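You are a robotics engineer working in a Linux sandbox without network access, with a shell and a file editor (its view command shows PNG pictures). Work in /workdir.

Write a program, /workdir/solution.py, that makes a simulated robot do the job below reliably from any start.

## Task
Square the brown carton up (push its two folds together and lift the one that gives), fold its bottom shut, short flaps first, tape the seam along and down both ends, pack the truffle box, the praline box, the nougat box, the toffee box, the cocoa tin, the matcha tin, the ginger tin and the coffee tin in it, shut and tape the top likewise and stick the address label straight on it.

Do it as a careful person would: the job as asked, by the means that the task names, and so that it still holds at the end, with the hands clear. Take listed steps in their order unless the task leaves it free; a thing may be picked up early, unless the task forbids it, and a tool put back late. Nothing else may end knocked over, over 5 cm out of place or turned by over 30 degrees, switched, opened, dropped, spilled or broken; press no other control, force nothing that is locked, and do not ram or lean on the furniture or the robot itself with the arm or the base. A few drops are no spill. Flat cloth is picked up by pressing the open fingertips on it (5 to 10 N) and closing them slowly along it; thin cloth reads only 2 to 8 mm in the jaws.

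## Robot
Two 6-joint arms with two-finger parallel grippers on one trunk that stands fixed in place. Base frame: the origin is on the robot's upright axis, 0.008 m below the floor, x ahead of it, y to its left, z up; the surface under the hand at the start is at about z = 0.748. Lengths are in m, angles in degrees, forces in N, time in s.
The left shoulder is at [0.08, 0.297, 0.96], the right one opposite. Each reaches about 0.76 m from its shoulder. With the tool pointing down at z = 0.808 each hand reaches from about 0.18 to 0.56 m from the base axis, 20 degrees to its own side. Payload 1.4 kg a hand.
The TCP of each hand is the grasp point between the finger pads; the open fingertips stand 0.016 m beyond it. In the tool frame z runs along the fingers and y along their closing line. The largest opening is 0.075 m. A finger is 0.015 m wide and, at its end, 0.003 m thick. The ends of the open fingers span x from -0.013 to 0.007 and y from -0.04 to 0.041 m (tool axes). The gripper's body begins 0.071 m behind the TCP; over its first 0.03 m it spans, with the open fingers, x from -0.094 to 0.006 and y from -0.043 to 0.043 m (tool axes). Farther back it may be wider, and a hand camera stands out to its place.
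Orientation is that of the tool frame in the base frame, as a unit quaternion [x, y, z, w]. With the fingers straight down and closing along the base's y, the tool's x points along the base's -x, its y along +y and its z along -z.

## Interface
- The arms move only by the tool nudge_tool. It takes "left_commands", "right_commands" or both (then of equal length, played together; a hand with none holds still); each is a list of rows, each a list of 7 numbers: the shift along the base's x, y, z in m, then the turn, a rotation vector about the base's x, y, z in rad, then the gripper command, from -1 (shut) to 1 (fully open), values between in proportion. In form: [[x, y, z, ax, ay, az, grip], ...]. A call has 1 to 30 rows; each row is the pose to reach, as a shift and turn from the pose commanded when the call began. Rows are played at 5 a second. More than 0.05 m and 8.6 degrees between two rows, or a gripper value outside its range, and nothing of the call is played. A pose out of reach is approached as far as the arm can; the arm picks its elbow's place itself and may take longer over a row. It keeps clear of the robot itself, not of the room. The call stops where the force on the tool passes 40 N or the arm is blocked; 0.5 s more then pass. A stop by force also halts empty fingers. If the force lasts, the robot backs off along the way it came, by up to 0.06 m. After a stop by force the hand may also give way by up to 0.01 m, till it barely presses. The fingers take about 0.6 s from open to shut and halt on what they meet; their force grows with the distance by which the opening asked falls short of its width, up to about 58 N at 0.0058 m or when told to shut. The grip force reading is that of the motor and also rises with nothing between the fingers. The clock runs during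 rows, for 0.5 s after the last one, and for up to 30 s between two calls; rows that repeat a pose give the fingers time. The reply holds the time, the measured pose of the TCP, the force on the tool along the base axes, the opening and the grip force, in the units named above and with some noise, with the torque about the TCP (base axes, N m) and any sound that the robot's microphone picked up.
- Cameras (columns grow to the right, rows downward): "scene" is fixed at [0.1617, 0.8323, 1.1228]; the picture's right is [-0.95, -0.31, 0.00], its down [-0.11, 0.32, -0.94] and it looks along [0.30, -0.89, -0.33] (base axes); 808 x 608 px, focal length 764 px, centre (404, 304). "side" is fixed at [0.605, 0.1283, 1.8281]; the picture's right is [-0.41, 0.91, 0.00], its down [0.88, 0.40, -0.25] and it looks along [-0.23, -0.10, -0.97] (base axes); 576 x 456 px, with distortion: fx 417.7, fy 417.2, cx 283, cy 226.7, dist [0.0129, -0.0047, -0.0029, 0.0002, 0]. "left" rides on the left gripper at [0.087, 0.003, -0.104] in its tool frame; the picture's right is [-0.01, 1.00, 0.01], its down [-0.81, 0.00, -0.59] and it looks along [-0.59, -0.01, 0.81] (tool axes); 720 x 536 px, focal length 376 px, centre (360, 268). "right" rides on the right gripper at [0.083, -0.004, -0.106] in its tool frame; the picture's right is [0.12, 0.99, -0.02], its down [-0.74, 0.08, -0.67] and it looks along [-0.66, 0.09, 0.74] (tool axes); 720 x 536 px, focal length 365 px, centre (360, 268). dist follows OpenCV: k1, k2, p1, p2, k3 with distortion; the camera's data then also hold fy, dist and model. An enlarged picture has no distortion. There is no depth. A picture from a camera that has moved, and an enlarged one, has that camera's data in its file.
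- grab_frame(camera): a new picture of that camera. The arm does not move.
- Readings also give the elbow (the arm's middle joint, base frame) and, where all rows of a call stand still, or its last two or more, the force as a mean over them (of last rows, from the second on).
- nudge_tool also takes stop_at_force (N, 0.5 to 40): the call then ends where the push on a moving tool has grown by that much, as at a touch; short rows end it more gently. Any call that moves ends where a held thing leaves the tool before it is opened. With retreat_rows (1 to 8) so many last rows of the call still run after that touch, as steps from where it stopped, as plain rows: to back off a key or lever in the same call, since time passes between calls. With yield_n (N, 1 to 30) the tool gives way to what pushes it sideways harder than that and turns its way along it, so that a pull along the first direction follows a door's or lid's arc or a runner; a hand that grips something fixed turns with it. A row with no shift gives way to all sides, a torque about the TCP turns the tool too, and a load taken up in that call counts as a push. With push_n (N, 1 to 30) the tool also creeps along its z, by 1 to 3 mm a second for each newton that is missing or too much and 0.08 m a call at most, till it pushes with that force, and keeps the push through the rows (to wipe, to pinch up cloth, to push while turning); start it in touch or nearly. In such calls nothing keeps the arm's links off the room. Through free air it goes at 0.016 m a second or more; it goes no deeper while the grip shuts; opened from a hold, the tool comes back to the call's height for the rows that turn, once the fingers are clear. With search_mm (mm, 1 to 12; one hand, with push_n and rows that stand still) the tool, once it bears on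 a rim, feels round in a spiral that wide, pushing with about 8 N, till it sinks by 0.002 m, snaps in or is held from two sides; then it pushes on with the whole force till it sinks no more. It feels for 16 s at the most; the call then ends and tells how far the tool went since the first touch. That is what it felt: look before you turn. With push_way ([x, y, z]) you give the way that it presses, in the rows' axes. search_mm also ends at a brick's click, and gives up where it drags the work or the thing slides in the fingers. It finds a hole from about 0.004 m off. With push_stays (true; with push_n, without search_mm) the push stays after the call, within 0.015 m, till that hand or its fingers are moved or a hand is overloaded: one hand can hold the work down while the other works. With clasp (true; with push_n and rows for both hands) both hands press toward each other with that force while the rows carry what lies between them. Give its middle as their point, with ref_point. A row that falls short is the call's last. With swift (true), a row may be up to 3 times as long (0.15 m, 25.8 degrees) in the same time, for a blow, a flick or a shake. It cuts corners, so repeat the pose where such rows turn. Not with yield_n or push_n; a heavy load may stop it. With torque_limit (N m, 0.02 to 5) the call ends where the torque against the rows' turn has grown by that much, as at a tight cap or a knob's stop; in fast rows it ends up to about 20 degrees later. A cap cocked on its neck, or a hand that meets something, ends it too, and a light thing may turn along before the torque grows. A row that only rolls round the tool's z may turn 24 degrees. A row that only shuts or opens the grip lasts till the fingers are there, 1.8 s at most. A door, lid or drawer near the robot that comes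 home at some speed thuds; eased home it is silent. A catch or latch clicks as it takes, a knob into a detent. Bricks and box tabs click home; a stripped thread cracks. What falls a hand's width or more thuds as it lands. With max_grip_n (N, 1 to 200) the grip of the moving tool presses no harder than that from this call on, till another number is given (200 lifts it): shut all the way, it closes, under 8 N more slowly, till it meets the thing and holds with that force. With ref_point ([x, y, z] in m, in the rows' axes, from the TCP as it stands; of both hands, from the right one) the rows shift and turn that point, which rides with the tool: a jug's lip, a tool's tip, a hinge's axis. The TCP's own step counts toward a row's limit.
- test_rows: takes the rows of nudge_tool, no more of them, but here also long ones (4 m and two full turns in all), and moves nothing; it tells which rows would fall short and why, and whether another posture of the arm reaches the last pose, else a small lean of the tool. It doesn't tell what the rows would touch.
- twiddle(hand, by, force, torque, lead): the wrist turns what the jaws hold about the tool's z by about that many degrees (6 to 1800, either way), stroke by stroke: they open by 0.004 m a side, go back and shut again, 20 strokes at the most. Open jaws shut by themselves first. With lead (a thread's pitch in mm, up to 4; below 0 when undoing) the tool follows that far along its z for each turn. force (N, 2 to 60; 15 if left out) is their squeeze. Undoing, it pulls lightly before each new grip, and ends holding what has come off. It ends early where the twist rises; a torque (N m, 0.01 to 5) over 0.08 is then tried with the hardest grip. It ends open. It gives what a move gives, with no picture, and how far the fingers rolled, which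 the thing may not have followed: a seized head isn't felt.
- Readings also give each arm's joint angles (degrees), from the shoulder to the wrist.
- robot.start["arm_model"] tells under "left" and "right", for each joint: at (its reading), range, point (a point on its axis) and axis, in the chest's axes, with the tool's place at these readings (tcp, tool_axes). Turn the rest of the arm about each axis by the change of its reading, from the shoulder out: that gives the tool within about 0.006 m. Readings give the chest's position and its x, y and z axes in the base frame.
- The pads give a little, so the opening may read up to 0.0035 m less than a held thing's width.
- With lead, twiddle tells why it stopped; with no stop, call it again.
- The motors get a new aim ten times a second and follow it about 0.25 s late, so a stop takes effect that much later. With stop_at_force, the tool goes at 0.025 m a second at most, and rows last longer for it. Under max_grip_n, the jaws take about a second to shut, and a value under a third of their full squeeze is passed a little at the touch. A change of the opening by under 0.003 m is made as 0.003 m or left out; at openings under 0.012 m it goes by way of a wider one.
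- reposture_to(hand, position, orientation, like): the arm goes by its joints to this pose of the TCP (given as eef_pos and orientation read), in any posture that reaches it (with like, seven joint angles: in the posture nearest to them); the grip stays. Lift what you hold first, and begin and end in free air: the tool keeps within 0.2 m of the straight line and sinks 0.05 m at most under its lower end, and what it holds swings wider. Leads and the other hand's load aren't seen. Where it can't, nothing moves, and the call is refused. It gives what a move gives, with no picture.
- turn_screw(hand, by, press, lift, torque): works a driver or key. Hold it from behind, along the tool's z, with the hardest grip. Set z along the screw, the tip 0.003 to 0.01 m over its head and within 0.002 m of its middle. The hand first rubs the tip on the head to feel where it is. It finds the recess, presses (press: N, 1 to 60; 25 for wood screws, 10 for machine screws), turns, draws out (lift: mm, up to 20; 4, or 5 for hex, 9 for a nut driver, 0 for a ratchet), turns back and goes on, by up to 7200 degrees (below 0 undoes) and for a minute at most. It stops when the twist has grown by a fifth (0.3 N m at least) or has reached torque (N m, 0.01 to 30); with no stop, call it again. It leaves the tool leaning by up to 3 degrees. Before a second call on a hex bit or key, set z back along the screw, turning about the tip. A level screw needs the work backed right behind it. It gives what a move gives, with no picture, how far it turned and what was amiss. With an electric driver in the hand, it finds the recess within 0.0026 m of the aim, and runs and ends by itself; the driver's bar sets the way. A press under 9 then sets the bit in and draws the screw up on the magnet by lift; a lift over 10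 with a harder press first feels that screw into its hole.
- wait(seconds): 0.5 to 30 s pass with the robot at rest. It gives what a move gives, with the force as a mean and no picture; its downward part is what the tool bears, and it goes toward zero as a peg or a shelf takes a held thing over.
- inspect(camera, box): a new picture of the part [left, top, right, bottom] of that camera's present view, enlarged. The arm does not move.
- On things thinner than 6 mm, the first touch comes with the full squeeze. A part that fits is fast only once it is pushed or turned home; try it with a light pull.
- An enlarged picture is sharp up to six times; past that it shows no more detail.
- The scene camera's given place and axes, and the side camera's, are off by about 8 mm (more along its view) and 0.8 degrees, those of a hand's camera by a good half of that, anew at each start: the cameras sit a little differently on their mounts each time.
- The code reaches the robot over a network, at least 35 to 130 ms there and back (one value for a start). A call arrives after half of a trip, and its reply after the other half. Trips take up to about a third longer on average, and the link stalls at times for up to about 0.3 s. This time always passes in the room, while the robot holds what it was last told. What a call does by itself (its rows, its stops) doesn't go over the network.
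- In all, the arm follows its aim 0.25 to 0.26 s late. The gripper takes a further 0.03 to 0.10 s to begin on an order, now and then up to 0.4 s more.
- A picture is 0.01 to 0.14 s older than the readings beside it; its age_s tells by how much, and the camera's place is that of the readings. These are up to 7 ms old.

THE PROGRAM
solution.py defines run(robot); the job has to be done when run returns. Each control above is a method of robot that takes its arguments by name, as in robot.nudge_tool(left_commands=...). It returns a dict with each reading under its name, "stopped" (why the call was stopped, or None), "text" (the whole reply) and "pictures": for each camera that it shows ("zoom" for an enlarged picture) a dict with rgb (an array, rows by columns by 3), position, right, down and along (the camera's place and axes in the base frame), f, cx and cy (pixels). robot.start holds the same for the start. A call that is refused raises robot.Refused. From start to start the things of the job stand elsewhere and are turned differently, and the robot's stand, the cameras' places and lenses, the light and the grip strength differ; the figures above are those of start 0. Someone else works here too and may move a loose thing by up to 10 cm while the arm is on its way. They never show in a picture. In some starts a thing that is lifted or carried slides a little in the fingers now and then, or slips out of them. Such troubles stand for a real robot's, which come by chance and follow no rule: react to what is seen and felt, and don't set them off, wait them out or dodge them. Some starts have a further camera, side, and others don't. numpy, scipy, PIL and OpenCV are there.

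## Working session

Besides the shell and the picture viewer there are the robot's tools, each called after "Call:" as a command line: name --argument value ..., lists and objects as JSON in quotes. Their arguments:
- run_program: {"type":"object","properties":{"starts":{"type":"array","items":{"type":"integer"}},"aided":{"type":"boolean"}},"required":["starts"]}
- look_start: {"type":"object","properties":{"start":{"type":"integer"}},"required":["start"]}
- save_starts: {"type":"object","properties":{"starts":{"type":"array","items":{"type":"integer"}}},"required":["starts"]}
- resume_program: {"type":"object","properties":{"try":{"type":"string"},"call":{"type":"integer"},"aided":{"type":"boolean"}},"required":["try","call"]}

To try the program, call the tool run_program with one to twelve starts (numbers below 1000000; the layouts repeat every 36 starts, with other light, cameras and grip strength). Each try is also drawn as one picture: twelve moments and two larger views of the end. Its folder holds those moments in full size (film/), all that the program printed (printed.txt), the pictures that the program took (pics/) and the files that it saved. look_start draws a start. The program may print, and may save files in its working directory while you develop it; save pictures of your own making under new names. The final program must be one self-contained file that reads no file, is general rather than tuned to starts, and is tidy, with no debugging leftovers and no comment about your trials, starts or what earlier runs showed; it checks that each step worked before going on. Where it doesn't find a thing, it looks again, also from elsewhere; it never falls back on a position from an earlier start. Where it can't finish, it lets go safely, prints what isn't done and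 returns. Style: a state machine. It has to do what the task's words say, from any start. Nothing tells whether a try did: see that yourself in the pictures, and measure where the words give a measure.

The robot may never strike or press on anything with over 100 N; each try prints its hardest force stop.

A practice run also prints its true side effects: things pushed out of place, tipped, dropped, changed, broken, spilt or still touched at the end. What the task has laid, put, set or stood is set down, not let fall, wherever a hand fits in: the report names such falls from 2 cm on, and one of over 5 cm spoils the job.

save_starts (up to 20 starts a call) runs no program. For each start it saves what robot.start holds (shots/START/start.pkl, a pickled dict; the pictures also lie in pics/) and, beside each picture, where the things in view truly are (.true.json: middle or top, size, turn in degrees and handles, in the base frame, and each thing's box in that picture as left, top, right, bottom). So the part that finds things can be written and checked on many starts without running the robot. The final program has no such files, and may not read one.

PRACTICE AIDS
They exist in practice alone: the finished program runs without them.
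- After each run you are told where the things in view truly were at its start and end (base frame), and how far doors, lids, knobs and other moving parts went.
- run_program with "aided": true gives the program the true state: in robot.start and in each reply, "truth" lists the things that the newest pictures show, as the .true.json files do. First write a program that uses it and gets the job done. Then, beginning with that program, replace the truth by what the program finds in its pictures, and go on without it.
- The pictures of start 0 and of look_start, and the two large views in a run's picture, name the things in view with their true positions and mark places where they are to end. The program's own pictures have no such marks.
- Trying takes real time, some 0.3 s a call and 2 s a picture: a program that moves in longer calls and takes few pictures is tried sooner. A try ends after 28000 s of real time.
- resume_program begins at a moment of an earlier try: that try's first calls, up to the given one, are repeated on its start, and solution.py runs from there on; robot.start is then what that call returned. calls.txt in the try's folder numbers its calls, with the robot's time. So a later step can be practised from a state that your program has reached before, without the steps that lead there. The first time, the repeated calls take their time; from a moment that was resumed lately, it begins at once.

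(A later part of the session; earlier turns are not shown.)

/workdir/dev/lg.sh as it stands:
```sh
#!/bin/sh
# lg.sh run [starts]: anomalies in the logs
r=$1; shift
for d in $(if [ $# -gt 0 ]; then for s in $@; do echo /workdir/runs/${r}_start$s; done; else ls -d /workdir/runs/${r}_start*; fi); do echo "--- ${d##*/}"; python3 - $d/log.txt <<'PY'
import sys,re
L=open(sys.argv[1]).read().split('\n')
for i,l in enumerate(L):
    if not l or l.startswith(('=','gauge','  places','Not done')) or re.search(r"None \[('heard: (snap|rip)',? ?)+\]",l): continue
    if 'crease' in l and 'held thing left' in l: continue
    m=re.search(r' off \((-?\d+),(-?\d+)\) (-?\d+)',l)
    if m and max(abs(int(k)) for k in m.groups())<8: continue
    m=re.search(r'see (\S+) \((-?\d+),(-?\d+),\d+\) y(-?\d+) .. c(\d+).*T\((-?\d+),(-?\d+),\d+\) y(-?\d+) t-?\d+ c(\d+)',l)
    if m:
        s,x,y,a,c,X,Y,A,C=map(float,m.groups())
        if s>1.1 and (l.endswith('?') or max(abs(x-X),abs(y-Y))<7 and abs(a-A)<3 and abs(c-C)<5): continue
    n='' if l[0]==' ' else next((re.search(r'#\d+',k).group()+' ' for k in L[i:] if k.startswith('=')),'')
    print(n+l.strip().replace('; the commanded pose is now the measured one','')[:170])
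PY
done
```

Call:
run_program --starts '[36,37,39,40,41,45,47,50,51,42]' --aided true

```text
start 36: the program ran to its end; ended at 2076 s after 1221 calls; force stops 0; side effects: none; picture: runs/102_start36/film.png
truly, at the start (base frame, m): brown carton middle [0.387, 0.045, 0.749], turned -89.0 degrees; truffle box middle [0.423, 0.256, 0.766], turned -152.0 degrees; brown carton inside top [0.343, 0.044, 0.831], turned -89.0 degrees; praline box middle [0.329, 0.382, 0.766], turned 79.0 degrees; nougat box middle [0.602, 0.26, 0.766], turned 83.0 degrees; toffee box middle [0.51, 0.197, 0.766], turned -107.0 degrees; cocoa tin middle [0.322, 0.272, 0.766], turned 84.0 degrees; matcha tin middle [0.476, 0.336, 0.766], turned -6.0 degrees; ginger tin middle [0.392, 0.38, 0.766], turned 173.0 degrees; coffee tin middle [0.311, 0.206, 0.766], turned 79.0 degrees; address label middle [0.366, -0.559, 0.823], turned -68.0 degrees; brown carton front bottom flap middle [0.296, 0.043, 0.749], turned to 0.0 degrees (shut 90.0, open 0.0); brown carton back bottom flap middle [0.3, -0.117, 0.759], turned to 0.0 degrees (shut 90.0, open 0.0); brown carton left bottom flap middle [0.299, 0.078, 0.756], turned to 0.0 degrees (shut 90.0, open 0.0); brown carton right bottom flap middle [0.305, -0.152, 0.752], turned to -0.0 degrees (shut 90.0, open 0.0); brown carton back wall middle [0.391, -0.115, 0.759], turned to 178.0 degrees (shut 90.0, open 0.0)
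truly, at the end (base frame, m): brown carton middle [0.497, -0.109, 0.8], turned -57.0 degrees; truffle box middle [0.489, -0.145, 0.772], turned 124.0 degrees; brown carton inside top [0.428, -0.154, 0.756], turned -57.0 degrees; praline box middle [0.368, -0.164, 0.772], turned -147.0 degrees; nougat box middle [0.394, -0.206, 0.771], turned -57.0 degrees; toffee box middle [0.462, -0.103, 0.772], turned 34.0 degrees; cocoa tin middle [0.418, -0.133, 0.772], turned -154.0 degrees; matcha tin middle [0.4, -0.186, 0.808], turned 40.0 degrees; ginger tin middle [0.444, -0.175, 0.772], turned 119.0 degrees; coffee tin middle [0.464, -0.133, 0.808], turned -52.0 degrees; address label middle [0.366, -0.559, 0.823], turned -68.0 degrees; red tape gun middle [0.381, -0.374, 0.777], turned -10.0 degrees; label feeder middle [0.396, -0.546, 0.785], turned -68.0 degrees; brown carton back top flap middle [0.386, -0.189, 0.881], turned to 42.9 degrees (shut 90.0, open 0.0); brown carton back wall middle [0.363, -0.204, 0.8], turned to 92.4 degrees (shut 90.0, open 0.0); brown carton right top flap middle [0.47, -0.221, 0.847], turned to 89.4 degrees (shut 90.0, open 0.0)
truly, parts that move: brown carton front bottom flap turns from 90 (shut) to 0 (open) degrees: 0 at the start, -0.1 to 90.3 on the way, 90 at the end; brown carton back bottom flap turns from 90 (shut) to 0 (open) degrees: 0 at the start, -15.7 to 90.4 on the way, 89.9 at the end; brown carton left bottom flap turns from 90 (shut) to 0 (open) degrees: 0 at the start, 0 to 155.7 on the way, 89.7 at the end; brown carton right bottom flap turns from 90 (shut) to 0 (open) degrees: -0 at the start, -0 to 158.9 on the way, 89.7 at the end; brown carton back wall turns from 90 (shut) to 0 (open) degrees: 178 at the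 start, 86.2 to 178 on the way, 92.4 at the end; brown carton right wall turns from 90 (shut) to 0 (open) degrees: 2 at the start, 2 to 135 on the way, 87.6 at the end; brown carton back top flap turns from 90 (shut) to 0 (open) degrees: 0 at the start, -1.2 to 85.8 on the way, 42.9 at the end; brown carton right top flap turns from 90 (shut) to 0 (open) degrees: -0 at the start, -1.1 to 157.6 on the way, 89.4 at the end
done 4 {('fold', 4, 8): 6} 1221

start 37: the program ran to its end; ended at 1530 s after 921 calls; force stops 0; side effects: none; picture: runs/102_start37/film.png
truly, at the start (base frame, m): brown carton middle [0.449, 0.033, 0.741], turned -77.0 degrees; truffle box middle [0.644, 0.073, 0.757], turned 122.0 degrees; brown carton inside top [0.406, 0.023, 0.823], turned -77.0 degrees; praline box middle [0.416, 0.324, 0.757], turned 47.0 degrees; nougat box middle [0.547, 0.418, 0.757], turned -84.0 degrees; toffee box middle [0.671, 0.206, 0.757], turned -5.0 degrees; cocoa tin middle [0.755, 0.239, 0.758], turned -164.0 degrees; matcha tin middle [0.541, 0.311, 0.758], turned -94.0 degrees; ginger tin middle [0.357, 0.407, 0.758], turned -153.0 degrees; coffee tin middle [0.512, 0.193, 0.758], turned 143.0 degrees; address label middle [0.443, -0.511, 0.814], turned -115.0 degrees; brown carton front bottom flap middle [0.36, 0.013, 0.741], turned to 0.0 degrees (shut 90.0, open 0.0); brown carton left bottom flap middle [0.356, 0.048, 0.748], turned to 0.0 degrees (shut 90.0, open 0.0); brown carton back bottom flap middle [0.395, -0.143, 0.751], turned to 0.0 degrees (shut 90.0, open 0.0); brown carton right bottom flap middle [0.407, -0.177, 0.744], turned to -0.0 degrees (shut 90.0, open 0.0); brown carton left wall middle [0.442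, 0.067, 0.748], turned to 2.0 degrees (shut 90.0, open 0.0)
truly, at the end (base frame, m): brown carton middle [0.542, -0.065, 0.792], turned -49.0 degrees; truffle box middle [0.54, -0.102, 0.763], turned 41.0 degrees; brown carton inside top [0.481, -0.119, 0.747], turned -49.0 degrees; praline box middle [0.507, -0.064, 0.763], turned 131.0 degrees; nougat box middle [0.457, -0.178, 0.763], turned -138.0 degrees; toffee box middle [0.424, -0.141, 0.763], turned 42.0 degrees; cocoa tin middle [0.465, -0.103, 0.764], turned -44.0 degrees; matcha tin middle [0.452, -0.149, 0.8], turned -92.0 degrees; ginger tin middle [0.5, -0.138, 0.764], turned 160.0 degrees; coffee tin middle [0.516, -0.098, 0.8], turned 72.0 degrees; address label middle [0.446, -0.15, 0.844], turned 43.0 degrees; label feeder middle [0.473, -0.525, 0.777], turned -115.0 degrees; red tape gun middle [0.487, -0.347, 0.768], turned -4.0 degrees; brown carton back wall middle [0.424, -0.178, 0.792], turned to 92.4 degrees (shut 90.0, open 0.0); brown carton back top flap middle [0.454, -0.151, 0.842], turned to 90.3 degrees (shut 90.0, open 0.0); brown carton right top flap middle [0.532, -0.18, 0.837], turned to 92.1 degrees (shut 90.0, open 0.0)
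truly, parts that move: brown carton front bottom flap turns from 90 (shut) to 0 (open) degrees: 0 at the start, -0.1 to 90.4 on the way, 90 at the end; brown carton left bottom flap turns from 90 (shut) to 0 (open) degrees: 0 at the start, 0 to 157 on the way, 89.7 at the end; brown carton back bottom flap turns from 90 (shut) to 0 (open) degrees: 0 at the start, -12.6 to 90.4 on the way, 90 at the end; brown carton right bottom flap turns from 90 (shut) to 0 (open) degrees: -0 at the start, -0.1 to 161.3 on the way, 89.7 at the end; brown carton left wall turns from 90 (shut) to 0 (open) degrees: 2 at the start, 2 to 130.4 on the way, 87.6 at the end; brown carton back wall turns from 90 (shut) to 0 (open) degrees: 178 at the start, 86 to 178 on the way, 92.4 at the end; brown carton right wall turns from 90 (shut) to 0 (open) degrees: 2 at the start, 2 to 135 on the way, 87.6 at the end; brown carton left top flap turns from 90 (shut) to 0 (open) degrees: 0 at the start, -0.1 to 162.4 on the way, 94.6 at the end
done 7 {} 921

start 39: the program ran to its end; ended at 1469 s after 921 calls; force stops 0; side effects: none; picture: runs/102_start39/film.png
truly, at the start (base frame, m): brown carton middle [0.409, 0.085, 0.734], turned -81.0 degrees; truffle box middle [0.626, 0.345, 0.75], turned 70.0 degrees; brown carton inside top [0.365, 0.078, 0.816], turned -81.0 degrees; praline box middle [0.269, 0.316, 0.75], turned 162.0 degrees; nougat box middle [0.471, 0.382, 0.75], turned 169.0 degrees; toffee box middle [0.553, 0.255, 0.75], turned 14.0 degrees; cocoa tin middle [0.37, 0.435, 0.751], turned -123.0 degrees; matcha tin middle [0.364, 0.245, 0.751], turned -71.0 degrees; ginger tin middle [0.467, 0.528, 0.751], turned 21.0 degrees; coffee tin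 middle [0.461, 0.279, 0.751], turned 153.0 degrees; address label middle [0.402, -0.404, 0.808], turned -118.0 degrees; brown carton front bottom flap middle [0.319, 0.07, 0.734], turned to 0.0 degrees (shut 90.0, open 0.0); brown carton left bottom flap middle [0.317, 0.106, 0.741], turned to 0.0 degrees (shut 90.0, open 0.0); brown carton back bottom flap middle [0.344, -0.087, 0.744], turned to 0.0 degrees (shut 90.0, open 0.0); brown carton right bottom flap middle [0.354, -0.121, 0.737], turned to -0.0 degrees (shut 90.0, open 0.0); brown carton left wall middle [0.403, 0.12, 0.741], turned to 2.0 degrees (shut 90.0, open 0.0)
truly, at the end (base frame, m): brown carton middle [0.582, -0.042, 0.785], turned -91.0 degrees; truffle box middle [0.556, -0.069, 0.757], turned -90.0 degrees; brown carton inside top [0.501, -0.04, 0.74], turned -91.0 degrees; praline box middle [0.556, -0.019, 0.756], turned 180.0 degrees; nougat box middle [0.445, -0.019, 0.756], turned 179.0 degrees; toffee box middle [0.443, -0.068, 0.756], turned -1.0 degrees; cocoa tin middle [0.539, -0.049, 0.793], turned 126.0 degrees; matcha tin middle [0.502, -0.07, 0.757], turned -167.0 degrees; ginger tin middle [0.457, -0.051, 0.793], turned -30.0 degrees; coffee tin middle [0.5, -0.02, 0.757], turned -133.0 degrees; address label middle [0.459, -0.038, 0.837], turned -2.0 degrees; label feeder middle [0.431, -0.42, 0.77], turned -118.0 degrees; brown carton right wall middle [0.498, -0.16, 0.785], turned to 87.6 degrees (shut 90.0, open 0.0); brown carton right top flap middle [0.497, -0.12, 0.824], turned to 101.3 degrees (shut 90.0, open 0.0); red tape gun middle [0.544, -0.231, 0.761], turned -19.0 degrees
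truly, parts that move: brown carton front bottom flap turns from 90 (shut) to 0 (open) degrees: 0 at the start, -0.4 to 90.4 on the way, 90 at the end; brown carton left bottom flap turns from 90 (shut) to 0 (open) degrees: 0 at the start, 0 to 160.5 on the way, 89.7 at the end; brown carton back bottom flap turns from 90 (shut) to 0 (open) degrees: 0 at the start, -19.1 to 90.3 on the way, 90 at the end; brown carton right bottom flap turns from 90 (shut) to 0 (open) degrees: -0 at the start, -0.1 to 156.6 on the way, 89.7 at the end; brown carton left wall turns from 90 (shut) to 0 (open) degrees: 2 at the start, 2 to 135 on the way, 87.6 at the end; brown carton back wall turns from 90 (shut) to 0 (open) degrees: 178 at the start, 88.7 to 178 on the way, 92.4 at the end; brown carton left top flap turns from 90 (shut) to 0 (open) degrees: 0 at the start, -0.6 to 164.6 on the way, 95.4 at the end; brown carton front top flap turns from 90 (shut) to 0 (open) degrees: 0 at the start, 0 to 90.4 on the way, 90.3 at the end
done 7 {('pack', 3, 3): 1} 921

start 40: the program ran to its end; ended at 841 s after 498 calls; force stops 0; side effects: none; picture: runs/102_start40/film.png
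truly, at the start (base frame, m): brown carton middle [0.301, 0.094, 0.746], turned -84.0 degrees; truffle box middle [0.481, 0.352, 0.762], turned -178.0 degrees; brown carton inside top [0.256, 0.089, 0.828], turned -84.0 degrees; praline box middle [0.505, 0.199, 0.762], turned -62.0 degrees; nougat box middle [0.338, 0.275, 0.762], turned -19.0 degrees; toffee box middle [0.587, 0.025, 0.762], turned 1.0 degrees; cocoa tin middle [0.219, 0.486, 0.763], turned -165.0 degrees; matcha tin middle [0.244, 0.326, 0.763], turned 145.0 degrees; ginger tin middle [0.319, 0.452, 0.763], turned -37.0 degrees; coffee tin middle [0.584, 0.222, 0.763], turned 26.0 degrees; address label middle [0.561, -0.49, 0.819], turned -95.0 degrees; brown carton back wall middle [0.318, -0.065, 0.756], turned to 178.0 degrees (shut 90.0, open 0.0); brown carton back bottom flap middle [0.227, -0.075, 0.756], turned to 0.0 degrees (shut 90.0, open 0.0); brown carton front bottom flap middle [0.21, 0.084, 0.746], turned to 0.0 degrees (shut 90.0, open 0.0); brown carton left wall middle [0.297, 0.129, 0.753], turned to 2.0 degrees (shut 90.0, open 0.0); brown carton left bottom flap middle [0.21, 0.12, 0.753], turned to 0.0 degrees (shut 90.0, open 0.0)
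truly, at the end (base frame, m): brown carton middle [0.569, 0.145, 0.876], turned 157.0 degrees; truffle box middle [0.481, 0.352, 0.762], turned -178.0 degrees; brown carton inside top [0.538, 0.069, 0.92], turned 157.0 degrees; praline box middle [0.376, 0.513, 0.762], turned -56.0 degrees; nougat box middle [0.408, 0.425, 0.762], turned -70.0 degrees; toffee box middle [0.475, 0.481, 0.762], turned 23.0 degrees; cocoa tin middle [0.219, 0.486, 0.763], turned -165.0 degrees; matcha tin middle [0.244, 0.326, 0.763], turned 145.0 degrees; ginger tin middle [0.319, 0.452, 0.763], turned -37.0 degrees; coffee tin middle [0.383, 0.291, 0.763], turned 23.0 degrees; address label middle [0.561, -0.49, 0.819], turned -95.0 degrees; red tape gun middle [0.489, -0.304, 0.773], turned 39.0 degrees; brown carton right wall middle [0.427, 0.115, 0.876], turned to 87.6 degrees (shut 90.0, open 0.0); label feeder middle [0.594, -0.492, 0.782], turned -95.0 degrees; brown carton right bottom flap middle [0.464, 0.098, 0.922], turned to 91.6 degrees (shut 90.0, open 0.0); brown carton right top flap middle [0.427, 0.115, 0.788], turned to 0.2 degrees (shut 90.0, open 0.0)
truly, parts that move: brown carton back wall turns from 90 (shut) to 0 (open) degrees: 178 at the start, 86.7 to 178 on the way, 92.4 at the end; brown carton back bottom flap turns from 90 (shut) to 0 (open) degrees: 0 at the start, -19.3 to 90.3 on the way, 90.3 at the end; brown carton front bottom flap turns from 90 (shut) to 0 (open) degrees: 0 at the start, -0.5 to 90.3 on the way, 90.3 at the end; brown carton left wall turns from 90 (shut) to 0 (open) degrees: 2 at the start, 2 to 134.9 on the way, 87.6 at the end; brown carton left bottom flap turns from 90 (shut) to 0 (open) degrees: 0 at the start, -0.5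 to 156.9 on the way, 91 at the end; brown carton back top flap turns from 90 (shut) to 0 (open) degrees: 0 at the start, 0 to 0.3 on the way, 0.3 at the end; brown carton left top flap turns from 90 (shut) to 0 (open) degrees: 0 at the start, -0.9 to 0.7 on the way, 0.7 at the end; brown carton front top flap turns from 90 (shut) to 0 (open) degrees: 0 at the start, 0 to 1.5 on the way, 1.5 at the end
done 3 {('square', 0, 0): 1, ('gather', 3, 0): 1, ('turn_over', 3, 0): 6} 498

start 41: the program ran to its end; ended at 1989 s after 1171 calls; force stops 0; side effects: none; picture: runs/102_start41/film.png
truly, at the start (base frame, m): brown carton middle [0.413, 0.124, 0.743], turned -80.0 degrees; truffle box middle [0.667, 0.134, 0.759], turned -105.0 degrees; brown carton inside top [0.369, 0.117, 0.824], turned -80.0 degrees; praline box middle [0.439, 0.347, 0.759], turned 172.0 degrees; nougat box middle [0.626, 0.333, 0.759], turned -166.0 degrees; toffee box middle [0.535, 0.306, 0.759], turned 132.0 degrees; cocoa tin middle [0.518, 0.44, 0.759], turned -21.0 degrees; matcha tin middle [0.344, 0.298, 0.759], turned -44.0 degrees; ginger tin middle [0.368, 0.441, 0.759], turned -100.0 degrees; coffee tin middle [0.568, 0.549, 0.759], turned -145.0 degrees; address label middle [0.431, -0.444, 0.816], turned -85.0 degrees; brown carton back bottom flap middle [0.35, -0.049, 0.752], turned to 0.0 degrees (shut 90.0, open 0.0); brown carton front bottom flap middle [0.323, 0.109, 0.743], turned to 0.0 degrees (shut 90.0, open 0.0); brown carton right bottom flap middle [0.36, -0.083, 0.746], turned to -0.0 degrees (shut 90.0, open 0.0); brown carton left bottom flap middle [0.321, 0.144, 0.749], turned to 0.0 degrees (shut 90.0, open 0.0); brown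 carton back wall middle [0.44, -0.033, 0.752], turned to 178.0 degrees (shut 90.0, open 0.0)
truly, at the end (base frame, m): brown carton middle [0.433, -0.166, 0.794], turned 124.0 degrees; truffle box middle [0.561, -0.109, 0.765], turned -145.0 degrees; brown carton inside top [0.501, -0.12, 0.749], turned 124.0 degrees; praline box middle [0.441, -0.133, 0.765], turned -145.0 degrees; nougat box middle [0.533, -0.067, 0.765], turned -54.0 degrees; toffee box middle [0.469, -0.174, 0.765], turned 35.0 degrees; cocoa tin middle [0.472, -0.147, 0.801], turned -29.0 degrees; matcha tin middle [0.538, -0.098, 0.801], turned -117.0 degrees; ginger tin middle [0.49, -0.099, 0.765], turned 24.0 degrees; coffee tin middle [0.515, -0.142, 0.766], turned 156.0 degrees; address label middle [0.431, -0.444, 0.816], turned -85.0 degrees; label feeder middle [0.464, -0.441, 0.778], turned -85.0 degrees; brown carton front top flap middle [0.457, -0.15, 0.873], turned to 44.3 degrees (shut 90.0, open 0.0); brown carton left top flap middle [0.541, -0.182, 0.841], turned to 88.4 degrees (shut 90.0, open 0.0); red tape gun middle [0.566, -0.287, 0.77], turned 9.0 degrees; brown carton left wall middle [0.565, -0.215, 0.794], turned to 88.2 degrees (shut 90.0, open 0.0)
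truly, parts that move: brown carton back bottom flap turns from 90 (shut) to 0 (open) degrees: 0 at the start, -17.3 to 90.3 on the way, 90 at the end; brown carton front bottom flap turns from 90 (shut) to 0 (open) degrees: 0 at the start, -1.4 to 90.3 on the way, 90 at the end; brown carton right bottom flap turns from 90 (shut) to 0 (open) degrees: -0 at the start, -0.1 to 154.1 on the way, 89.7 at the end; brown carton left bottom flap turns from 90 (shut) to 0 (open) degrees: 0 at the start, -0.2 to 163.2 on the way, 89.7 at the end; brown carton back wall turns from 90 (shut) to 0 (open) degrees: 178 at the start, 86 to 178 on the way, 91.8 at the end; brown carton right wall turns from 90 (shut) to 0 (open) degrees: 2 at the start, 2 to 128.6 on the way, 88.2 at the end; brown carton right top flap turns from 90 (shut) to 0 (open) degrees: -0 at the start, -0.1 to 164.2 on the way, 96.2 at the end; brown carton left wall turns from 90 (shut) to 0 (open) degrees: 2 at the start, 2 to 135 on the way, 88.2 at the end
done 4 {('pack', 3, 2): 1, ('fold', 4, 8): 6} 1171

start 45: the program ran to its end; ended at 1608 s after 978 calls; force stops 0; side effects: none; picture: runs/102_start45/film.png
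truly, at the start (base frame, m): brown carton middle [0.42, -0.068, 0.752], turned -89.0 degrees; truffle box middle [0.556, 0.215, 0.768], turned -83.0 degrees; brown carton inside top [0.375, -0.069, 0.833], turned -89.0 degrees; praline box middle [0.283, 0.191, 0.768], turned -64.0 degrees; nougat box middle [0.386, 0.247, 0.768], turned -11.0 degrees; toffee box middle [0.472, 0.273, 0.768], turned -108.0 degrees; cocoa tin middle [0.586, 0.105, 0.768], turned -70.0 degrees; matcha tin middle [0.595, -0.035, 0.768], turned 12.0 degrees; ginger tin middle [0.509, 0.153, 0.768], turned -55.0 degrees; coffee tin middle [0.303, 0.121, 0.768], turned 131.0 degrees; address label middle [0.215, -0.587, 0.825], turned -122.0 degrees; brown carton front bottom flap middle [0.329, -0.071, 0.752], turned to 0.0 degrees (shut 90.0, open 0.0); brown carton left bottom flap middle [0.332, -0.035, 0.758], turned to 0.0 degrees (shut 90.0, open 0.0); brown carton back bottom flap middle [0.333, -0.23, 0.761], turned to 0.0 degrees (shut 90.0, open 0.0); brown carton right bottom flap middle [0.337, -0.265, 0.754], turned to -0.0 degrees (shut 90.0, open 0.0); brown carton left wall middle [0.419, -0.033, 0.758], turned to 2.0 degrees (shut 90.0, open 0.0)
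truly, at the end (base frame, m): brown carton middle [0.488, -0.068, 0.802], turned -109.0 degrees; truffle box middle [0.349, -0.046, 0.773], turned 162.0 degrees; brown carton inside top [0.411, -0.041, 0.758], turned -109.0 degrees; praline box middle [0.472, -0.036, 0.774], turned 73.0 degrees; nougat box middle [0.365, 0.001, 0.774], turned 72.0 degrees; toffee box middle [0.456, -0.084, 0.774], turned 162.0 degrees; cocoa tin middle [0.405, -0.066, 0.774], turned 174.0 degrees; matcha tin middle [0.417, -0.018, 0.774], turned 87.0 degrees; ginger tin middle [0.368, -0.036, 0.81], turned -113.0 degrees; coffee tin middle [0.446, -0.061, 0.81], turned -72.0 degrees; address label middle [0.369, -0.031, 0.855], turned -19.0 degrees; red tape gun middle [0.348, -0.429, 0.779], turned -35.0 degrees; label feeder middle [0.243, -0.604, 0.787], turned -122.0 degrees; brown carton right wall middle [0.373, -0.155, 0.802], turned to 87.6 degrees (shut 90.0, open 0.0); brown carton right top flap middle [0.384, -0.117, 0.844], turned to 97.5 degrees (shut 90.0, open 0.0); brown carton left wall middle [0.447, 0.066, 0.802], turned to 87.6 degrees (shut 90.0, open 0.0)
truly, parts that move: brown carton front bottom flap turns from 90 (shut) to 0 (open) degrees: 0 at the start, -0.1 to 90.3 on the way, 90 at the end; brown carton left bottom flap turns from 90 (shut) to 0 (open) degrees: 0 at the start, 0 to 154.6 on the way, 89.7 at the end; brown carton back bottom flap turns from 90 (shut) to 0 (open) degrees: 0 at the start, -19.7 to 90.2 on the way, 90 at the end; brown carton right bottom flap turns from 90 (shut) to 0 (open) degrees: -0 at the start, -0.2 to 160.8 on the way, 89.7 at the end; brown carton left wall turns from 90 (shut) to 0 (open) degrees: 2 at the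 start, 2 to 125.5 on the way, 87.6 at the end; brown carton back wall turns from 90 (shut) to 0 (open) degrees: 178 at the start, 85.7 to 178 on the way, 92.4 at the end; brown carton right top flap turns from 90 (shut) to 0 (open) degrees: -0 at the start, -1.5 to 167.3 on the way, 97.5 at the end; brown carton back top flap turns from 90 (shut) to 0 (open) degrees: 0 at the start, -1.2 to 90.5 on the way, 90.4 at the end
done 7 {('gather', 3, 0): 1, ('pack', 3, 6): 1, ('pack', 3, 7): 1} 978

start 47: the program ran to its end; ended at 1820 s after 1122 calls; force stops 0; side effects: none; picture: runs/102_start47/film.png
truly, at the start (base frame, m): brown carton middle [0.445, 0.038, 0.742], turned -58.0 degrees; truffle box middle [0.548, 0.347, 0.759], turned -94.0 degrees; brown carton inside top [0.407, 0.015, 0.824], turned -58.0 degrees; praline box middle [0.689, 0.426, 0.759], turned -59.0 degrees; nougat box middle [0.347, 0.268, 0.759], turned 143.0 degrees; toffee box middle [0.678, 0.21, 0.759], turned 73.0 degrees; cocoa tin middle [0.502, 0.237, 0.759], turned -22.0 degrees; matcha tin middle [0.703, 0.059, 0.759], turned 21.0 degrees; ginger tin middle [0.473, 0.487, 0.759], turned 123.0 degrees; coffee tin middle [0.608, 0.159, 0.759], turned 38.0 degrees; address label middle [0.676, -0.488, 0.816], turned -64.0 degrees; brown carton left bottom flap middle [0.352, 0.022, 0.749], turned to 0.0 degrees (shut 90.0, open 0.0); brown carton front bottom flap middle [0.367, -0.01, 0.742], turned to 0.0 degrees (shut 90.0, open 0.0); brown carton left wall middle [0.426, 0.068, 0.749], turned to 2.0 degrees (shut 90.0, open 0.0); brown carton back bottom flap middle [0.451, -0.146, 0.752], turned to 0.0 degrees (shut 90.0, open 0.0); brown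 carton left top flap middle [0.501, 0.114, 0.749], turned to 0.0 degrees (shut 90.0, open 0.0)
truly, at the end (base frame, m): brown carton middle [0.566, -0.07, 0.793], turned -57.0 degrees; truffle box middle [0.465, -0.169, 0.765], turned 123.0 degrees; brown carton inside top [0.498, -0.115, 0.749], turned -57.0 degrees; praline box middle [0.56, -0.107, 0.765], turned -146.0 degrees; nougat box middle [0.533, -0.065, 0.765], turned -146.0 degrees; toffee box middle [0.438, -0.127, 0.765], turned 123.0 degrees; cocoa tin middle [0.468, -0.138, 0.801], turned -64.0 degrees; matcha tin middle [0.513, -0.138, 0.765], turned -36.0 degrees; ginger tin middle [0.536, -0.094, 0.801], turned -72.0 degrees; coffee tin middle [0.487, -0.096, 0.765], turned 163.0 degrees; address label middle [0.676, -0.488, 0.816], turned -64.0 degrees; brown carton back top flap middle [0.456, -0.15, 0.874], turned to 42.6 degrees (shut 90.0, open 0.0); brown carton left top flap middle [0.459, -0.053, 0.84], turned to 89.9 degrees (shut 90.0, open 0.0); brown carton left wall middle [0.436, -0.019, 0.793], turned to 87.6 degrees (shut 90.0, open 0.0); brown carton front top flap middle [0.542, -0.086, 0.872], turned to 45.3 degrees (shut 90.0, open 0.0); brown carton back wall middle [0.433, -0.165, 0.793], turned to 92.4 degrees (shut 90.0, open 0.0)
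truly, parts that move: brown carton left bottom flap turns from 90 (shut) to 0 (open) degrees: 0 at the start, 0 to 154.4 on the way, 89.7 at the end; brown carton front bottom flap turns from 90 (shut) to 0 (open) degrees: 0 at the start, 0 to 90.3 on the way, 90 at the end; brown carton left wall turns from 90 (shut) to 0 (open) degrees: 2 at the start, 2 to 130.8 on the way, 87.6 at the end; brown carton back bottom flap turns from 90 (shut) to 0 (open) degrees: 0 at the start, -13.1 to 90.3 on the way, 90.1 at the end; brown carton left top flap turns from 90 (shut) to 0 (open) degrees: 0 at the start, -0.1 to 158.8 on the way, 89.9 at the end; brown carton right bottom flap turns from 90 (shut) to 0 (open) degrees: -0 at the start, -0 to 157.4 on the way, 89.7 at the end; brown carton back wall turns from 90 (shut) to 0 (open) degrees: 178 at the start, 86.2 to 178 on the way, 92.4 at the end; brown carton right wall turns from 90 (shut) to 0 (open) degrees: 2 at the start, 2 to 135 on the way, 87.6 at the end
done 4 {('pack', 3, 2): 1, ('pack', 3, 3): 1, ('pack', 3, 7): 1, ('fold', 4, 8): 6} 1122

start 50: the program ran to its end; ended at 1651 s after 1015 calls; force stops 0; side effects: none; picture: runs/102_start50/film.png
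truly, at the start (base frame, m): brown carton middle [0.361, -0.04, 0.734], turned -95.0 degrees; truffle box middle [0.33, 0.18, 0.75], turned -170.0 degrees; brown carton inside top [0.317, -0.037, 0.816], turned -95.0 degrees; praline box middle [0.499, 0.298, 0.75], turned 22.0 degrees; nougat box middle [0.629, 0.147, 0.75], turned 110.0 degrees; toffee box middle [0.556, 0.201, 0.75], turned 126.0 degrees; cocoa tin middle [0.455, 0.203, 0.751], turned 30.0 degrees; matcha tin middle [0.408, 0.385, 0.751], turned -54.0 degrees; ginger tin middle [0.581, -0.011, 0.751], turned -101.0 degrees; coffee tin middle [0.458, 0.125, 0.751], turned 52.0 degrees; address label middle [0.329, -0.555, 0.807], turned -100.0 degrees; brown carton left wall middle [0.364, -0.005, 0.741], turned to 2.0 degrees (shut 90.0, open 0.0); brown carton front bottom flap middle [0.27, -0.033, 0.734], turned to 0.0 degrees (shut 90.0, open 0.0); brown carton left bottom flap middle [0.277, 0.002, 0.741], turned to 0.0 degrees (shut 90.0, open 0.0); brown carton back wall middle [0.348, -0.2, 0.744], turned to 178.0 degrees (shut 90.0, open 0.0); brown carton back bottom flap middle [0.257, -0.192, 0.744], turned to 0.0 degrees (shut 90.0, open 0.0)
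truly, at the end (base frame, m): brown carton middle [0.456, 0.066, 0.785], turned -60.0 degrees; truffle box middle [0.42, 0.073, 0.756], turned -57.0 degrees; brown carton inside top [0.386, 0.024, 0.74], turned -60.0 degrees; praline box middle [0.35, -0.026, 0.756], turned -59.0 degrees; nougat box middle [0.325, 0.017, 0.757], turned -149.0 degrees; matcha tin middle [0.351, 0.002, 0.793], turned 46.0 degrees; ginger tin middle [0.398, 0.001, 0.757], turned -158.0 degrees; coffee tin middle [0.419, 0.04, 0.793], turned -35.0 degrees; address label middle [0.349, -0.002, 0.837], turned 31.0 degrees; label feeder middle [0.361, -0.56, 0.77], turned -100.0 degrees; red tape gun middle [0.478, -0.385, 0.761], turned -18.0 degrees; brown carton left wall middle [0.328, 0.122, 0.785], turned to 87.6 degrees (shut 90.0, open 0.0); brown carton left top flap middle [0.35, 0.088, 0.828], turned to 95.2 degrees (shut 90.0, open 0.0); brown carton right wall middle [0.446, -0.079, 0.785], turned to 87.6 degrees (shut 90.0, open 0.0); brown carton left bottom flap middle [0.35, 0.088, 0.738], turned to 89.7 degrees (shut 90.0, open 0.0); brown carton right top flap middle [0.425, -0.045, 0.828], turned to 94.7 degrees (shut 90.0, open 0.0)
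truly, parts that move: brown carton left wall turns from 90 (shut) to 0 (open) degrees: 2 at the start, 2 to 127.7 on the way, 87.6 at the end; brown carton front bottom flap turns from 90 (shut) to 0 (open) degrees: 0 at the start, -0.1 to 90.3 on the way, 90 at the end; brown carton left bottom flap turns from 90 (shut) to 0 (open) degrees: 0 at the start, -0.1 to 156.3 on the way, 89.7 at the end; brown carton back wall turns from 90 (shut) to 0 (open) degrees: 178 at the start, 45.3 to 178 on the way, 92.4 at the end; brown carton back bottom flap turns from 90 (shut) to 0 (open) degrees: 0 at the start, -17.9 to 90.3 on the way, 90 at the end; brown carton right bottom flap turns from 90 (shut) to 0 (open) degrees: -0 at the start, -0.2 to 160 on the way, 89.7 at the end; brown carton right wall turns from 90 (shut) to 0 (open) degrees: 2 at the start, 2 to 134.7 on the way, 87.6 at the end; brown carton back top flap turns from 90 (shut) to 0 (open) degrees: 0 at the start, 0 to 90.4 on the way, 90.3 at the end
done 7 {('tape', 5, 8): 3} 1015

start 51: the program ran to its end; ended at 1742 s after 1089 calls; force stops 0; side effects: none; picture: runs/102_start51/film.png
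truly, at the start (base frame, m): brown carton middle [0.489, 0.029, 0.735], turned -80.0 degrees; truffle box middle [0.711, 0.058, 0.752], turned 112.0 degrees; brown carton inside top [0.445, 0.021, 0.817], turned -80.0 degrees; praline box middle [0.6, 0.382, 0.752], turned 154.0 degrees; nougat box middle [0.51, 0.219, 0.752], turned -12.0 degrees; toffee box middle [0.386, 0.269, 0.752], turned -41.0 degrees; cocoa tin middle [0.695, 0.206, 0.752], turned -115.0 degrees; matcha tin middle [0.776, 0.2, 0.752], turned 170.0 degrees; ginger tin middle [0.42, 0.415, 0.752], turned -55.0 degrees; coffee tin middle [0.481, 0.341, 0.752], turned 147.0 degrees; address label middle [0.571, -0.49, 0.809], turned -83.0 degrees; brown carton front bottom flap middle [0.399, 0.013, 0.735], turned to 0.0 degrees (shut 90.0, open 0.0); brown carton left bottom flap middle [0.397, 0.048, 0.742], turned to 0.0 degrees (shut 90.0, open 0.0); brown carton back bottom flap middle [0.428, -0.144, 0.745], turned to 0.0 degrees (shut 90.0, open 0.0); brown carton right bottom flap middle [0.438, -0.178, 0.738], turned to -0.0 degrees (shut 90.0, open 0.0); brown carton left wall middle [0.483, 0.064, 0.742], turned to 2.0 degrees (shut 90.0, open 0.0)
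truly, at the end (base frame, m): brown carton middle [0.542, -0.068, 0.786], turned -49.0 degrees; truffle box middle [0.456, -0.181, 0.757], turned 131.0 degrees; brown carton inside top [0.48, -0.122, 0.742], turned -49.0 degrees; praline box middle [0.507, -0.072, 0.757], turned -137.0 degrees; nougat box middle [0.541, -0.108, 0.758], turned -137.0 degrees; toffee box middle [0.424, -0.144, 0.758], turned 41.0 degrees; cocoa tin middle [0.454, -0.158, 0.794], turned -74.0 degrees; matcha tin middle [0.514, -0.102, 0.794], turned 69.0 degrees; ginger tin middle [0.464, -0.108, 0.758], turned 76.0 degrees; coffee tin middle [0.498, -0.144, 0.758], turned 96.0 degrees; address label middle [0.447, -0.153, 0.839], turned 42.0 degrees; brown carton back wall middle [0.423, -0.181, 0.786], turned to 92.4 degrees (shut 90.0, open 0.0); brown carton back top flap middle [0.454, -0.154, 0.836], turned to 90.4 degrees (shut 90.0, open 0.0); brown carton right top flap middle [0.532, -0.183, 0.828], turned to 96.9 degrees (shut 90.0, open 0.0); label feeder middle [0.604, -0.486, 0.771], turned -83.0 degrees; brown carton right wall middle [0.559, -0.213, 0.786], turned to 87.6 degrees (shut 90.0, open 0.0)
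truly, parts that move: brown carton front bottom flap turns from 90 (shut) to 0 (open) degrees: 0 at the start, -1.3 to 90.3 on the way, 90.1 at the end; brown carton left bottom flap turns from 90 (shut) to 0 (open) degrees: 0 at the start, -0.1 to 155.6 on the way, 89.7 at the end; brown carton back bottom flap turns from 90 (shut) to 0 (open) degrees: 0 at the start, -16.9 to 90.3 on the way, 90 at the end; brown carton right bottom flap turns from 90 (shut) to 0 (open) degrees: -0 at the start, -0.5 to 158.5 on the way, 89.7 at the end; brown carton left wall turns from 90 (shut) to 0 (open) degrees: 2 at the start, 2 to 127.2 on the way, 87.6 at the end; brown carton back wall turns from 90 (shut) to 0 (open) degrees: 178 at the start, 85.3 to 178 on the way, 92.4 at the end; brown carton right wall turns from 90 (shut) to 0 (open) degrees: 2 at the start, 2 to 135 on the way, 87.6 at the end; brown carton left top flap turns from 90 (shut) to 0 (open) degrees: 0 at the start, -0.5 to 167.5 on the way, 95.4 at the end
done 7 {('gather', 3, 0): 1, ('pack', 3, 1): 1, ('pack', 3, 3): 1} 1089

start 42: the program ran to its end; ended at 940 s after 577 calls; force stops 0; side effects: none; picture: runs/102_start42/film.png
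truly, at the start (base frame, m): brown carton middle [0.475, 0.042, 0.732], turned -93.0 degrees; truffle box middle [0.379, 0.253, 0.749], turned 99.0 degrees; brown carton inside top [0.43, 0.044, 0.814], turned -93.0 degrees; praline box middle [0.463, 0.225, 0.749], turned 119.0 degrees; nougat box middle [0.461, 0.377, 0.749], turned 124.0 degrees; toffee box middle [0.684, 0.054, 0.749], turned 64.0 degrees; cocoa tin middle [0.732, 0.276, 0.749], turned -48.0 degrees; matcha tin middle [0.421, 0.498, 0.749], turned -51.0 degrees; ginger tin middle [0.646, 0.256, 0.749], turned -78.0 degrees; coffee tin middle [0.509, 0.304, 0.749], turned 39.0 degrees; address label middle [0.41, -0.497, 0.806], turned -57.0 degrees; brown carton back bottom flap middle [0.375, -0.113, 0.742], turned to 0.0 degrees (shut 90.0, open 0.0); brown carton right bottom flap middle [0.377, -0.148, 0.735], turned to -0.0 degrees (shut 90.0, open 0.0); brown carton front bottom flap middle [0.383, 0.046, 0.732], turned to 0.0 degrees (shut 90.0, open 0.0); brown carton left bottom flap middle [0.389, 0.081, 0.739], turned to 0.0 degrees (shut 90.0, open 0.0); brown carton back wall middle [0.467, -0.118, 0.742], turned to 178.0 degrees (shut 90.0, open 0.0)
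truly, at the end (base frame, m): brown carton middle [0.53, -0.129, 0.732], turned 113.0 degrees; truffle box middle [0.379, 0.253, 0.749], turned 99.0 degrees; brown carton inside top [0.571, -0.112, 0.814], turned 113.0 degrees; praline box middle [0.329, 0.523, 0.749], turned 132.0 degrees; nougat box middle [0.485, 0.447, 0.749], turned 123.0 degrees; toffee box middle [0.353, 0.332, 0.749], turned 37.0 degrees; cocoa tin middle [0.389, 0.147, 0.749], turned -82.0 degrees; matcha tin middle [0.421, 0.498, 0.749], turned -51.0 degrees; ginger tin middle [0.368, 0.417, 0.749], turned -60.0 degrees; coffee tin middle [0.509, 0.304, 0.749], turned 39.0 degrees; address label middle [0.41, -0.497, 0.806], turned -57.0 degrees; label feeder middle [0.438, -0.479, 0.768], turned -57.0 degrees; brown carton left top flap middle [0.494, -0.267, 0.814], turned to 1.4 degrees (shut 90.0, open 0.0); brown carton back top flap middle [0.444, -0.16, 0.896], turned to 0.6 degrees (shut 90.0, open 0.0); brown carton left wall middle [0.575, -0.234, 0.814], turned to 87.6 degrees (shut 90.0, open 0.0); red tape gun middle [0.56, -0.32, 0.76], turned 2.0 degrees
truly, parts that move: brown carton back bottom flap turns from 90 (shut) to 0 (open) degrees: 0 at the start, -16.5 to 90.3 on the way, 90.2 at the end; brown carton right bottom flap turns from 90 (shut) to 0 (open) degrees: -0 at the start, -0.1 to 154.8 on the way, 89.9 at the end; brown carton front bottom flap turns from 90 (shut) to 0 (open) degrees: 0 at the start, -1.4 to 90.4 on the way, 90.2 at the end; brown carton left bottom flap turns from 90 (shut) to 0 (open) degrees: 0 at the start, -0.7 to 160.4 on the way, 92.3 at the end; brown carton back wall turns from 90 (shut) to 0 (open) degrees: 178 at the start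, 86.3 to 178 on the way, 92.4 at the end; brown carton right wall turns from 90 (shut) to 0 (open) degrees: 2 at the start, 2 to 130 on the way, 87.6 at the end; brown carton left wall turns from 90 (shut) to 0 (open) degrees: 2 at the start, 2 to 134.6 on the way, 87.6 at the end; brown carton left top flap turns from 90 (shut) to 0 (open) degrees: 0 at the start, -0.9 to 1.4 on the way, 1.4 at the end
done 3 {('gather', 3, 0): 1, ('set_up', 3, 0): 6} 577
```

```bash
cd /workdir && dev/lg.sh 102 | grep -v "bare 0\|slip ([-0-9]*,[-0-9]*,\(-[0-3]\|[0-9]\))" | cut -c1-170
```

```text
--- 102_start36
#531 truffle box off (8,1) -1
#578 nougat box off (8,1) -1
#1167 fold: there is no headway
#1174 fold: there is no headway
#1181 fold: there is no headway
#1188 fold: there is no headway
#1195 fold: there is no headway
#1202 fold: there is no headway
--- 102_start37
#904 see 1.10 (484,-119,53) y-48 UP c90 f90/90/86/93 | T(482,-119,53) y-49 t90 c88 f92/95/90/90
The carton is packed, taped and labelled.
--- 102_start39
#285 slip (1,-0,-4)
#502 pack: the toffee box has shifted
#781 slip (2,-0,-4)
#785 slip (2,-1,-12)
#904 see 1.07 (513,-38,54) y-91 UP c90 f90/90/88/90 | T(512,-40,53) y-90 t90 c88 f101/95/90/90?
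The carton is packed, taped and labelled.
--- 102_start40
#119 square: the folds did not give
#401 gather: the coffee tin was not where it had been
#425 turn_over: there is no room to slide the carton to
#436 turn_over: there is no room to slide the carton to
#447 turn_over: there is no room to slide the carton to
#458 turn_over: there is no room to slide the carton to
#469 turn_over: there is no room to slide the carton to
#480 turn_over: there is no room to slide the carton to
--- 102_start41
#276 slip (0,1,-4)
#280 slip (1,0,-5)
!! 497 lift.back_off stopped in row 6 (left hand): the held thing left the tool ['stopped in row 6 (left hand): the held thing left the tool; the commanded pose is now th
#497 pack: the truffle box slipped from the jaws
#1116 fold: there is no headway
#1123 fold: there is no headway
#1130 fold: there is no headway
#1137 fold: there is no headway
#1144 fold: there is no headway
#1151 fold: there is no headway
--- 102_start42
#256 slip (1,0,14)
#260 slip (1,-1,10)
#356 gather: something lies where the cocoa tin is to go
#415 set_up: something lies where the cocoa tin is to go
#443 set_up: something lies where the cocoa tin is to go
#471 set_up: something lies where the cocoa tin is to go
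#497 set_up: something lies where the cocoa tin is to go
#524 set_up: something lies where the cocoa tin is to go
#550 set_up: something lies where the cocoa tin is to go
--- 102_start45
#47 matcha tin off (10,-10) 0
#274 slip (2,1,20)
#278 slip (1,0,20)
not found cocoa tin
#345 gather: the cocoa tin was not where it had been
#504 truffle box off (10,-4) -1
#587 pack: the coffee tin was not where it had been
#630 pack: the ginger tin was not where it had been
#640 ginger tin off (9,-5) 0
#845 slip (2,1,19)
#849 slip (2,1,19)
The carton is packed, taped and labelled.
--- 102_start47
#381 see 1.10 (484,-122,83) y-72 LY c90 f-0/2/1/2 | T(492,-113,148) y-72 t180 c88 f0/-0/1/1?
#397 see 1.09 (422,46,54) y-119 UP c90 f3/-0/1/-2 | T(498,-46,92) y-119 t90 c88 f0/-3/90/90?
#457 pack: the praline box has shifted
#464 see 1.07 (426,51,54) y-119 UP c90 f-1/2/1/-1 | T(424,50,52) y-120 t90 c88 f0/-0/1/-3?
#505 pack: the truffle box was not where it had been
#512 see 1.08 (423,46,54) y-119 UP c90 f2/0/1/-2 | T(424,50,52) y-120 t90 c88 f0/-0/1/-3?
#638 pack: the cocoa tin was not where it had been
#645 see 1.07 (425,50,54) y-119 UP c90 f-0/2/1/-1 | T(424,50,52) y-120 t90 c88 f0/-0/1/-3?
#673 see 1.05 (427,52,54) y-119 UP c90 f-1/2/-0/-1 | T(424,50,52) y-120 t90 c88 f0/-0/-0/-3?
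#713 CONF 1.11 (493,-118,53) y-43 UP c90 f70/0/-1/-2 | T(487,-124,52) y-45 t90 c88 f68/-0/-0/-3?
#713 fold: the carton has shifted
#1094 fold: there is no headway
#1101 fold: there is no headway
#1108 fold: there is no headway
#1115 fold: there is no headway
#1122 fold: there is no headway
--- 102_start50
#62 ginger tin off (-5,-12) 0
#378 nougat box off (-4,-12) -0
#479 nougat box off (8,-5) 0
!! 806 roll_tape.travel stopped in row 7 (right hand): the held thing left the tool ['stopped in row 7 (right hand): the held thing left the tool; the commanded pose is n
#806 tape: an arm was stopped on its way: stopped in row 7 (right hand): the held thing left the tool
#827 tape: the tape gun was not where it had been
!! 848 lift.back_off stopped in row 6 (right hand): the held thing left the tool ['stopped in row 6 (right hand): the held thing left the tool; the commanded pose is now 
#848 tape: the tape gun slipped from the jaws
The carton is packed, taped and labelled.
--- 102_start51
#282 slip (0,0,12)
#286 slip (0,0,13)
not found truffle box
not found truffle box
#411 truffle box off (-6,2) 13
#414 gather: the truffle box has shifted
#459 matcha tin off (3,-9) 0
#583 pack: something lies where the toffee box is to go
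#680 truffle box off (10,-15) -1
#680 pack: the truffle box has shifted
#884 see 1.08 (487,-121,53) y-47 UP c90 f71/65/-0/0 | T(487,-121,52) y-46 t90 c88 f68/70/-0/0?
#962 tape gun off (-8,-1) -1
#970 slip (3,0,10)
The carton is packed, taped and labelled.
```

```bash
cd /workdir && for s in 36 41 47; do echo -- $s; awk '/pack -> stand/{p=1} p' runs/102_start$s/log.txt | grep " see " | head -13 | sed -E 's/ UP c90//; s/ t90 c8.//' | cut -c1-110; done; grep -n "def sliding_plan" -A26 src/6_plans.py
```

```text
-- 36
  #729 see 1.17 (436,-158,54) y-55 f4/-1/-0/-5 | T(434,-154,52) y-54 f-0/-1/-0/-5?
  #744 see 1.14 (432,-159,54) y-51 f4/-2/-1/-5 | T(430,-156,52) y-52 f-0/-1/-1/-5?
  #765 see 1.11 (442,-166,54) y-50 f65/-2/-0/-5 | T(440,-163,52) y-52 f68/-1/-1/-5?
  #787 see 1.12 (441,-165,54) y-53 f65/65/-1/-5 | T(440,-162,52) y-53 f68/69/-1/-5?
  #802 see 1.13 (441,-165,54) y-53 f93/66/-1/-4 | T(440,-162,52) y-52 f92/69/-1/-5?
  #816 see 1.13 (444,-171,54) y-55 f93/93/-1/-4 | T(443,-168,52) y-54 f91/91/-1/-5?
  #835 see 1.14 (444,-171,53) y-55 f93/93/44/-5 | T(442,-169,52) y-54 f91/91/43/-5
  #849 see 1.14 (429,-162,53) y-56 f93/93/44/-4 | T(428,-160,52) y-56 f90/90/43/-5?
  #863 see 1.15 (429,-162,53) y-56 f93/93/44/-4 | T(428,-161,52) y-56 f90/90/43/-5?
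  #878 see 1.15 (429,-162,54) y-57 f93/93/44/-4 | T(428,-161,52) y-56 f90/90/43/-5
  #893 see 1.15 (429,-162,54) y-57 f93/93/44/-4 | T(429,-161,52) y-56 f90/90/43/-5?
  #905 see 1.15 (429,-162,54) y-57 f93/93/44/-4 | T(428,-161,52) y-56 f90/90/43/-5?
  #918 see 1.16 (429,-162,53) y-57 f93/93/44/-4 | T(428,-161,52) y-56 f90/90/43/-5?
-- 41
  #683 see 1.14 (478,-121,54) y-47 f2/-0/1/-3 | T(450,-80,52) y-47 f-1/0/1/-3?
  #705 see 1.13 (495,-121,53) y-44 f70/2/1/-3 | T(492,-121,52) y-43 f67/0/0/-3?
  #727 see 1.15 (491,-112,54) y-44 f68/65/0/-3 | T(487,-109,52) y-44 f64/68/0/-3?
  #743 see 1.16 (485,-102,53) y-44 f93/65/0/-4 | T(485,-104,52) y-44 f86/68/0/-3?
  #760 see 1.13 (486,-106,54) y-46 f93/93/-0/-3 | T(483,-103,52) y-46 f86/97/0/-3?
  #780 see 1.16 (485,-106,53) y-46 f93/93/45/-4 | T(483,-105,52) y-46 f88/97/45/-3?
  #799 see 1.21 (506,-93,53) y-50 f93/93/45/48 | T(502,-91,52) y-50 f88/97/45/46?
  #813 see 1.22 (507,-98,53) y-52 f93/93/45/48 | T(502,-93,52) y-52 f88/96/44/46?
  #828 see 1.21 (507,-100,53) y-54 f93/93/45/48 | T(501,-93,52) y-54 f88/96/44/46?
  #842 see 1.21 (507,-102,53) y-55 f93/93/45/48 | T(501,-94,52) y-55 f88/96/44/46?
  #857 see 1.22 (503,-106,53) y-54 f93/93/45/48 | T(499,-96,52) y-54 f88/96/44/46?
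  #872 see 1.24 (493,-114,53) y-51 f93/93/45/48 | T(496,-101,52) y-51 f88/96/44/46?
  #886 see 1.20 (493,-115,53) y-52 f93/93/45/39 | T(495,-102,52) y-51 f88/96/44/38?
-- 47
  #688 see 1.12 (477,-126,53) y-46 f2/-1/1/-3 | T(473,-122,52) y-46 f-1/-0/-0/-3?
  #709 see 1.13 (491,-129,53) y-46 f71/-1/1/-3 | T(487,-124,52) y-45 f68/-0/-0/-3?
  #720 see 1.12 (490,-130,53) y-46 f71/-1/1/-3 | T(487,-124,52) y-45 f68/-0/-0/-3?
  #741 see 1.14 (490,-129,53) y-46 f71/65/0/-3 | T(487,-124,52) y-45 f68/71/-0/-3?
  #757 see 1.15 (489,-126,53) y-46 f93/65/-0/-3 | T(485,-122,52) y-45 f95/71/-0/-3?
  #772 see 1.15 (491,-133,53) y-48 f93/93/-0/-3 | T(488,-127,52) y-48 f95/92/-0/-3?
  #791 see 1.12 (489,-129,53) y-48 f93/93/44/-3 | T(488,-128,52) y-48 f95/92/43/-3?
  #813 see 1.19 (500,-133,52) y-49 f93/93/44/47 | T(496,-131,52) y-49 f95/90/43/46
  #826 see 1.21 (486,-125,52) y-52 f93/93/44/47 | T(483,-123,52) y-52 f95/90/43/46
  #838 see 1.21 (489,-122,52) y-55 f93/93/44/47 | T(486,-120,52) y-55 f95/90/43/46
  #851 see 1.18 (487,-127,53) y-54 f93/93/44/47 | T(486,-123,52) y-54 f95/90/43/46
  #863 see 1.19 (489,-127,53) y-52 f93/93/44/47 | T(487,-123,52) y-52 f94/90/43/46
  #876 see 1.19 (491,-124,52) y-53 f93/93/44/47 | T(488,-122,52) y-53 f94/90/43/46
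134:def sliding_plan(side, corner, lying, closed, *folds):
135-    """The frame lies on the table under the carton's middle: the fingertips bear on one end of it, from the table if it lies."""
136-    carton = Carton(Pose(), corner, closed, dict(zip(ENDS + SIDES, folds))).placed(vec(0, 0, 0), 0, lying)
137-    end, inward = X * (-side * (LONG / 2 + BOARD) - lying * cos(corner) * SHORT / 2), X * side
138-    if lying:
139-        force = inward * 7 - Z * (2.5 if side > 0 else .5)
140-        touches = [(abs(tilt) / 40 + lean / 200, touch(end + Z * .001, rot(X, tilt) @ rot(Y, -side * lean) @ frame(-Z, turn * Y), -Z))
141-                   for turn, tilt, lean in product((1, -1), range(-30, 31, 10), range(25, 66, 10))]
142-    else:
143-        force = inward * (16 if closed else 6)
144-        touches = [(cost, touch(end + Z * (carton.depth - .028), R, inward)) for cost, R in clasping(side, .05)]
145-
146-    def way(aim):
147-        near = aim.exerting(force * Z)
148-        return [aim + (Z * .023 - inward * .025), near + inward * -.015, near + inward * .004] + [aim.exerting(force)] * 5
149-
150-    return Plan(((cost, way(aim)) for cost, aim in touches), 0, carton.blocks())
151-
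152-
153-def clasping(side, least=.3):
154-    """Costs and tool axes with which one corner of the fingertips bears on an end wall."""
155-    return [(.4 - min(abs(R[0, 0]), .3) - .1 * R[0, 2] * side, R) for R in ATTITUDES if R[0, 2] * side > least]
156-
157-
158-@cache
159-def pinch_plan(side, corner, leads):
160-    """In the carton's frame: the jaws come over a flap's free edge, then hold it, bent outward by each of the leads."""
```

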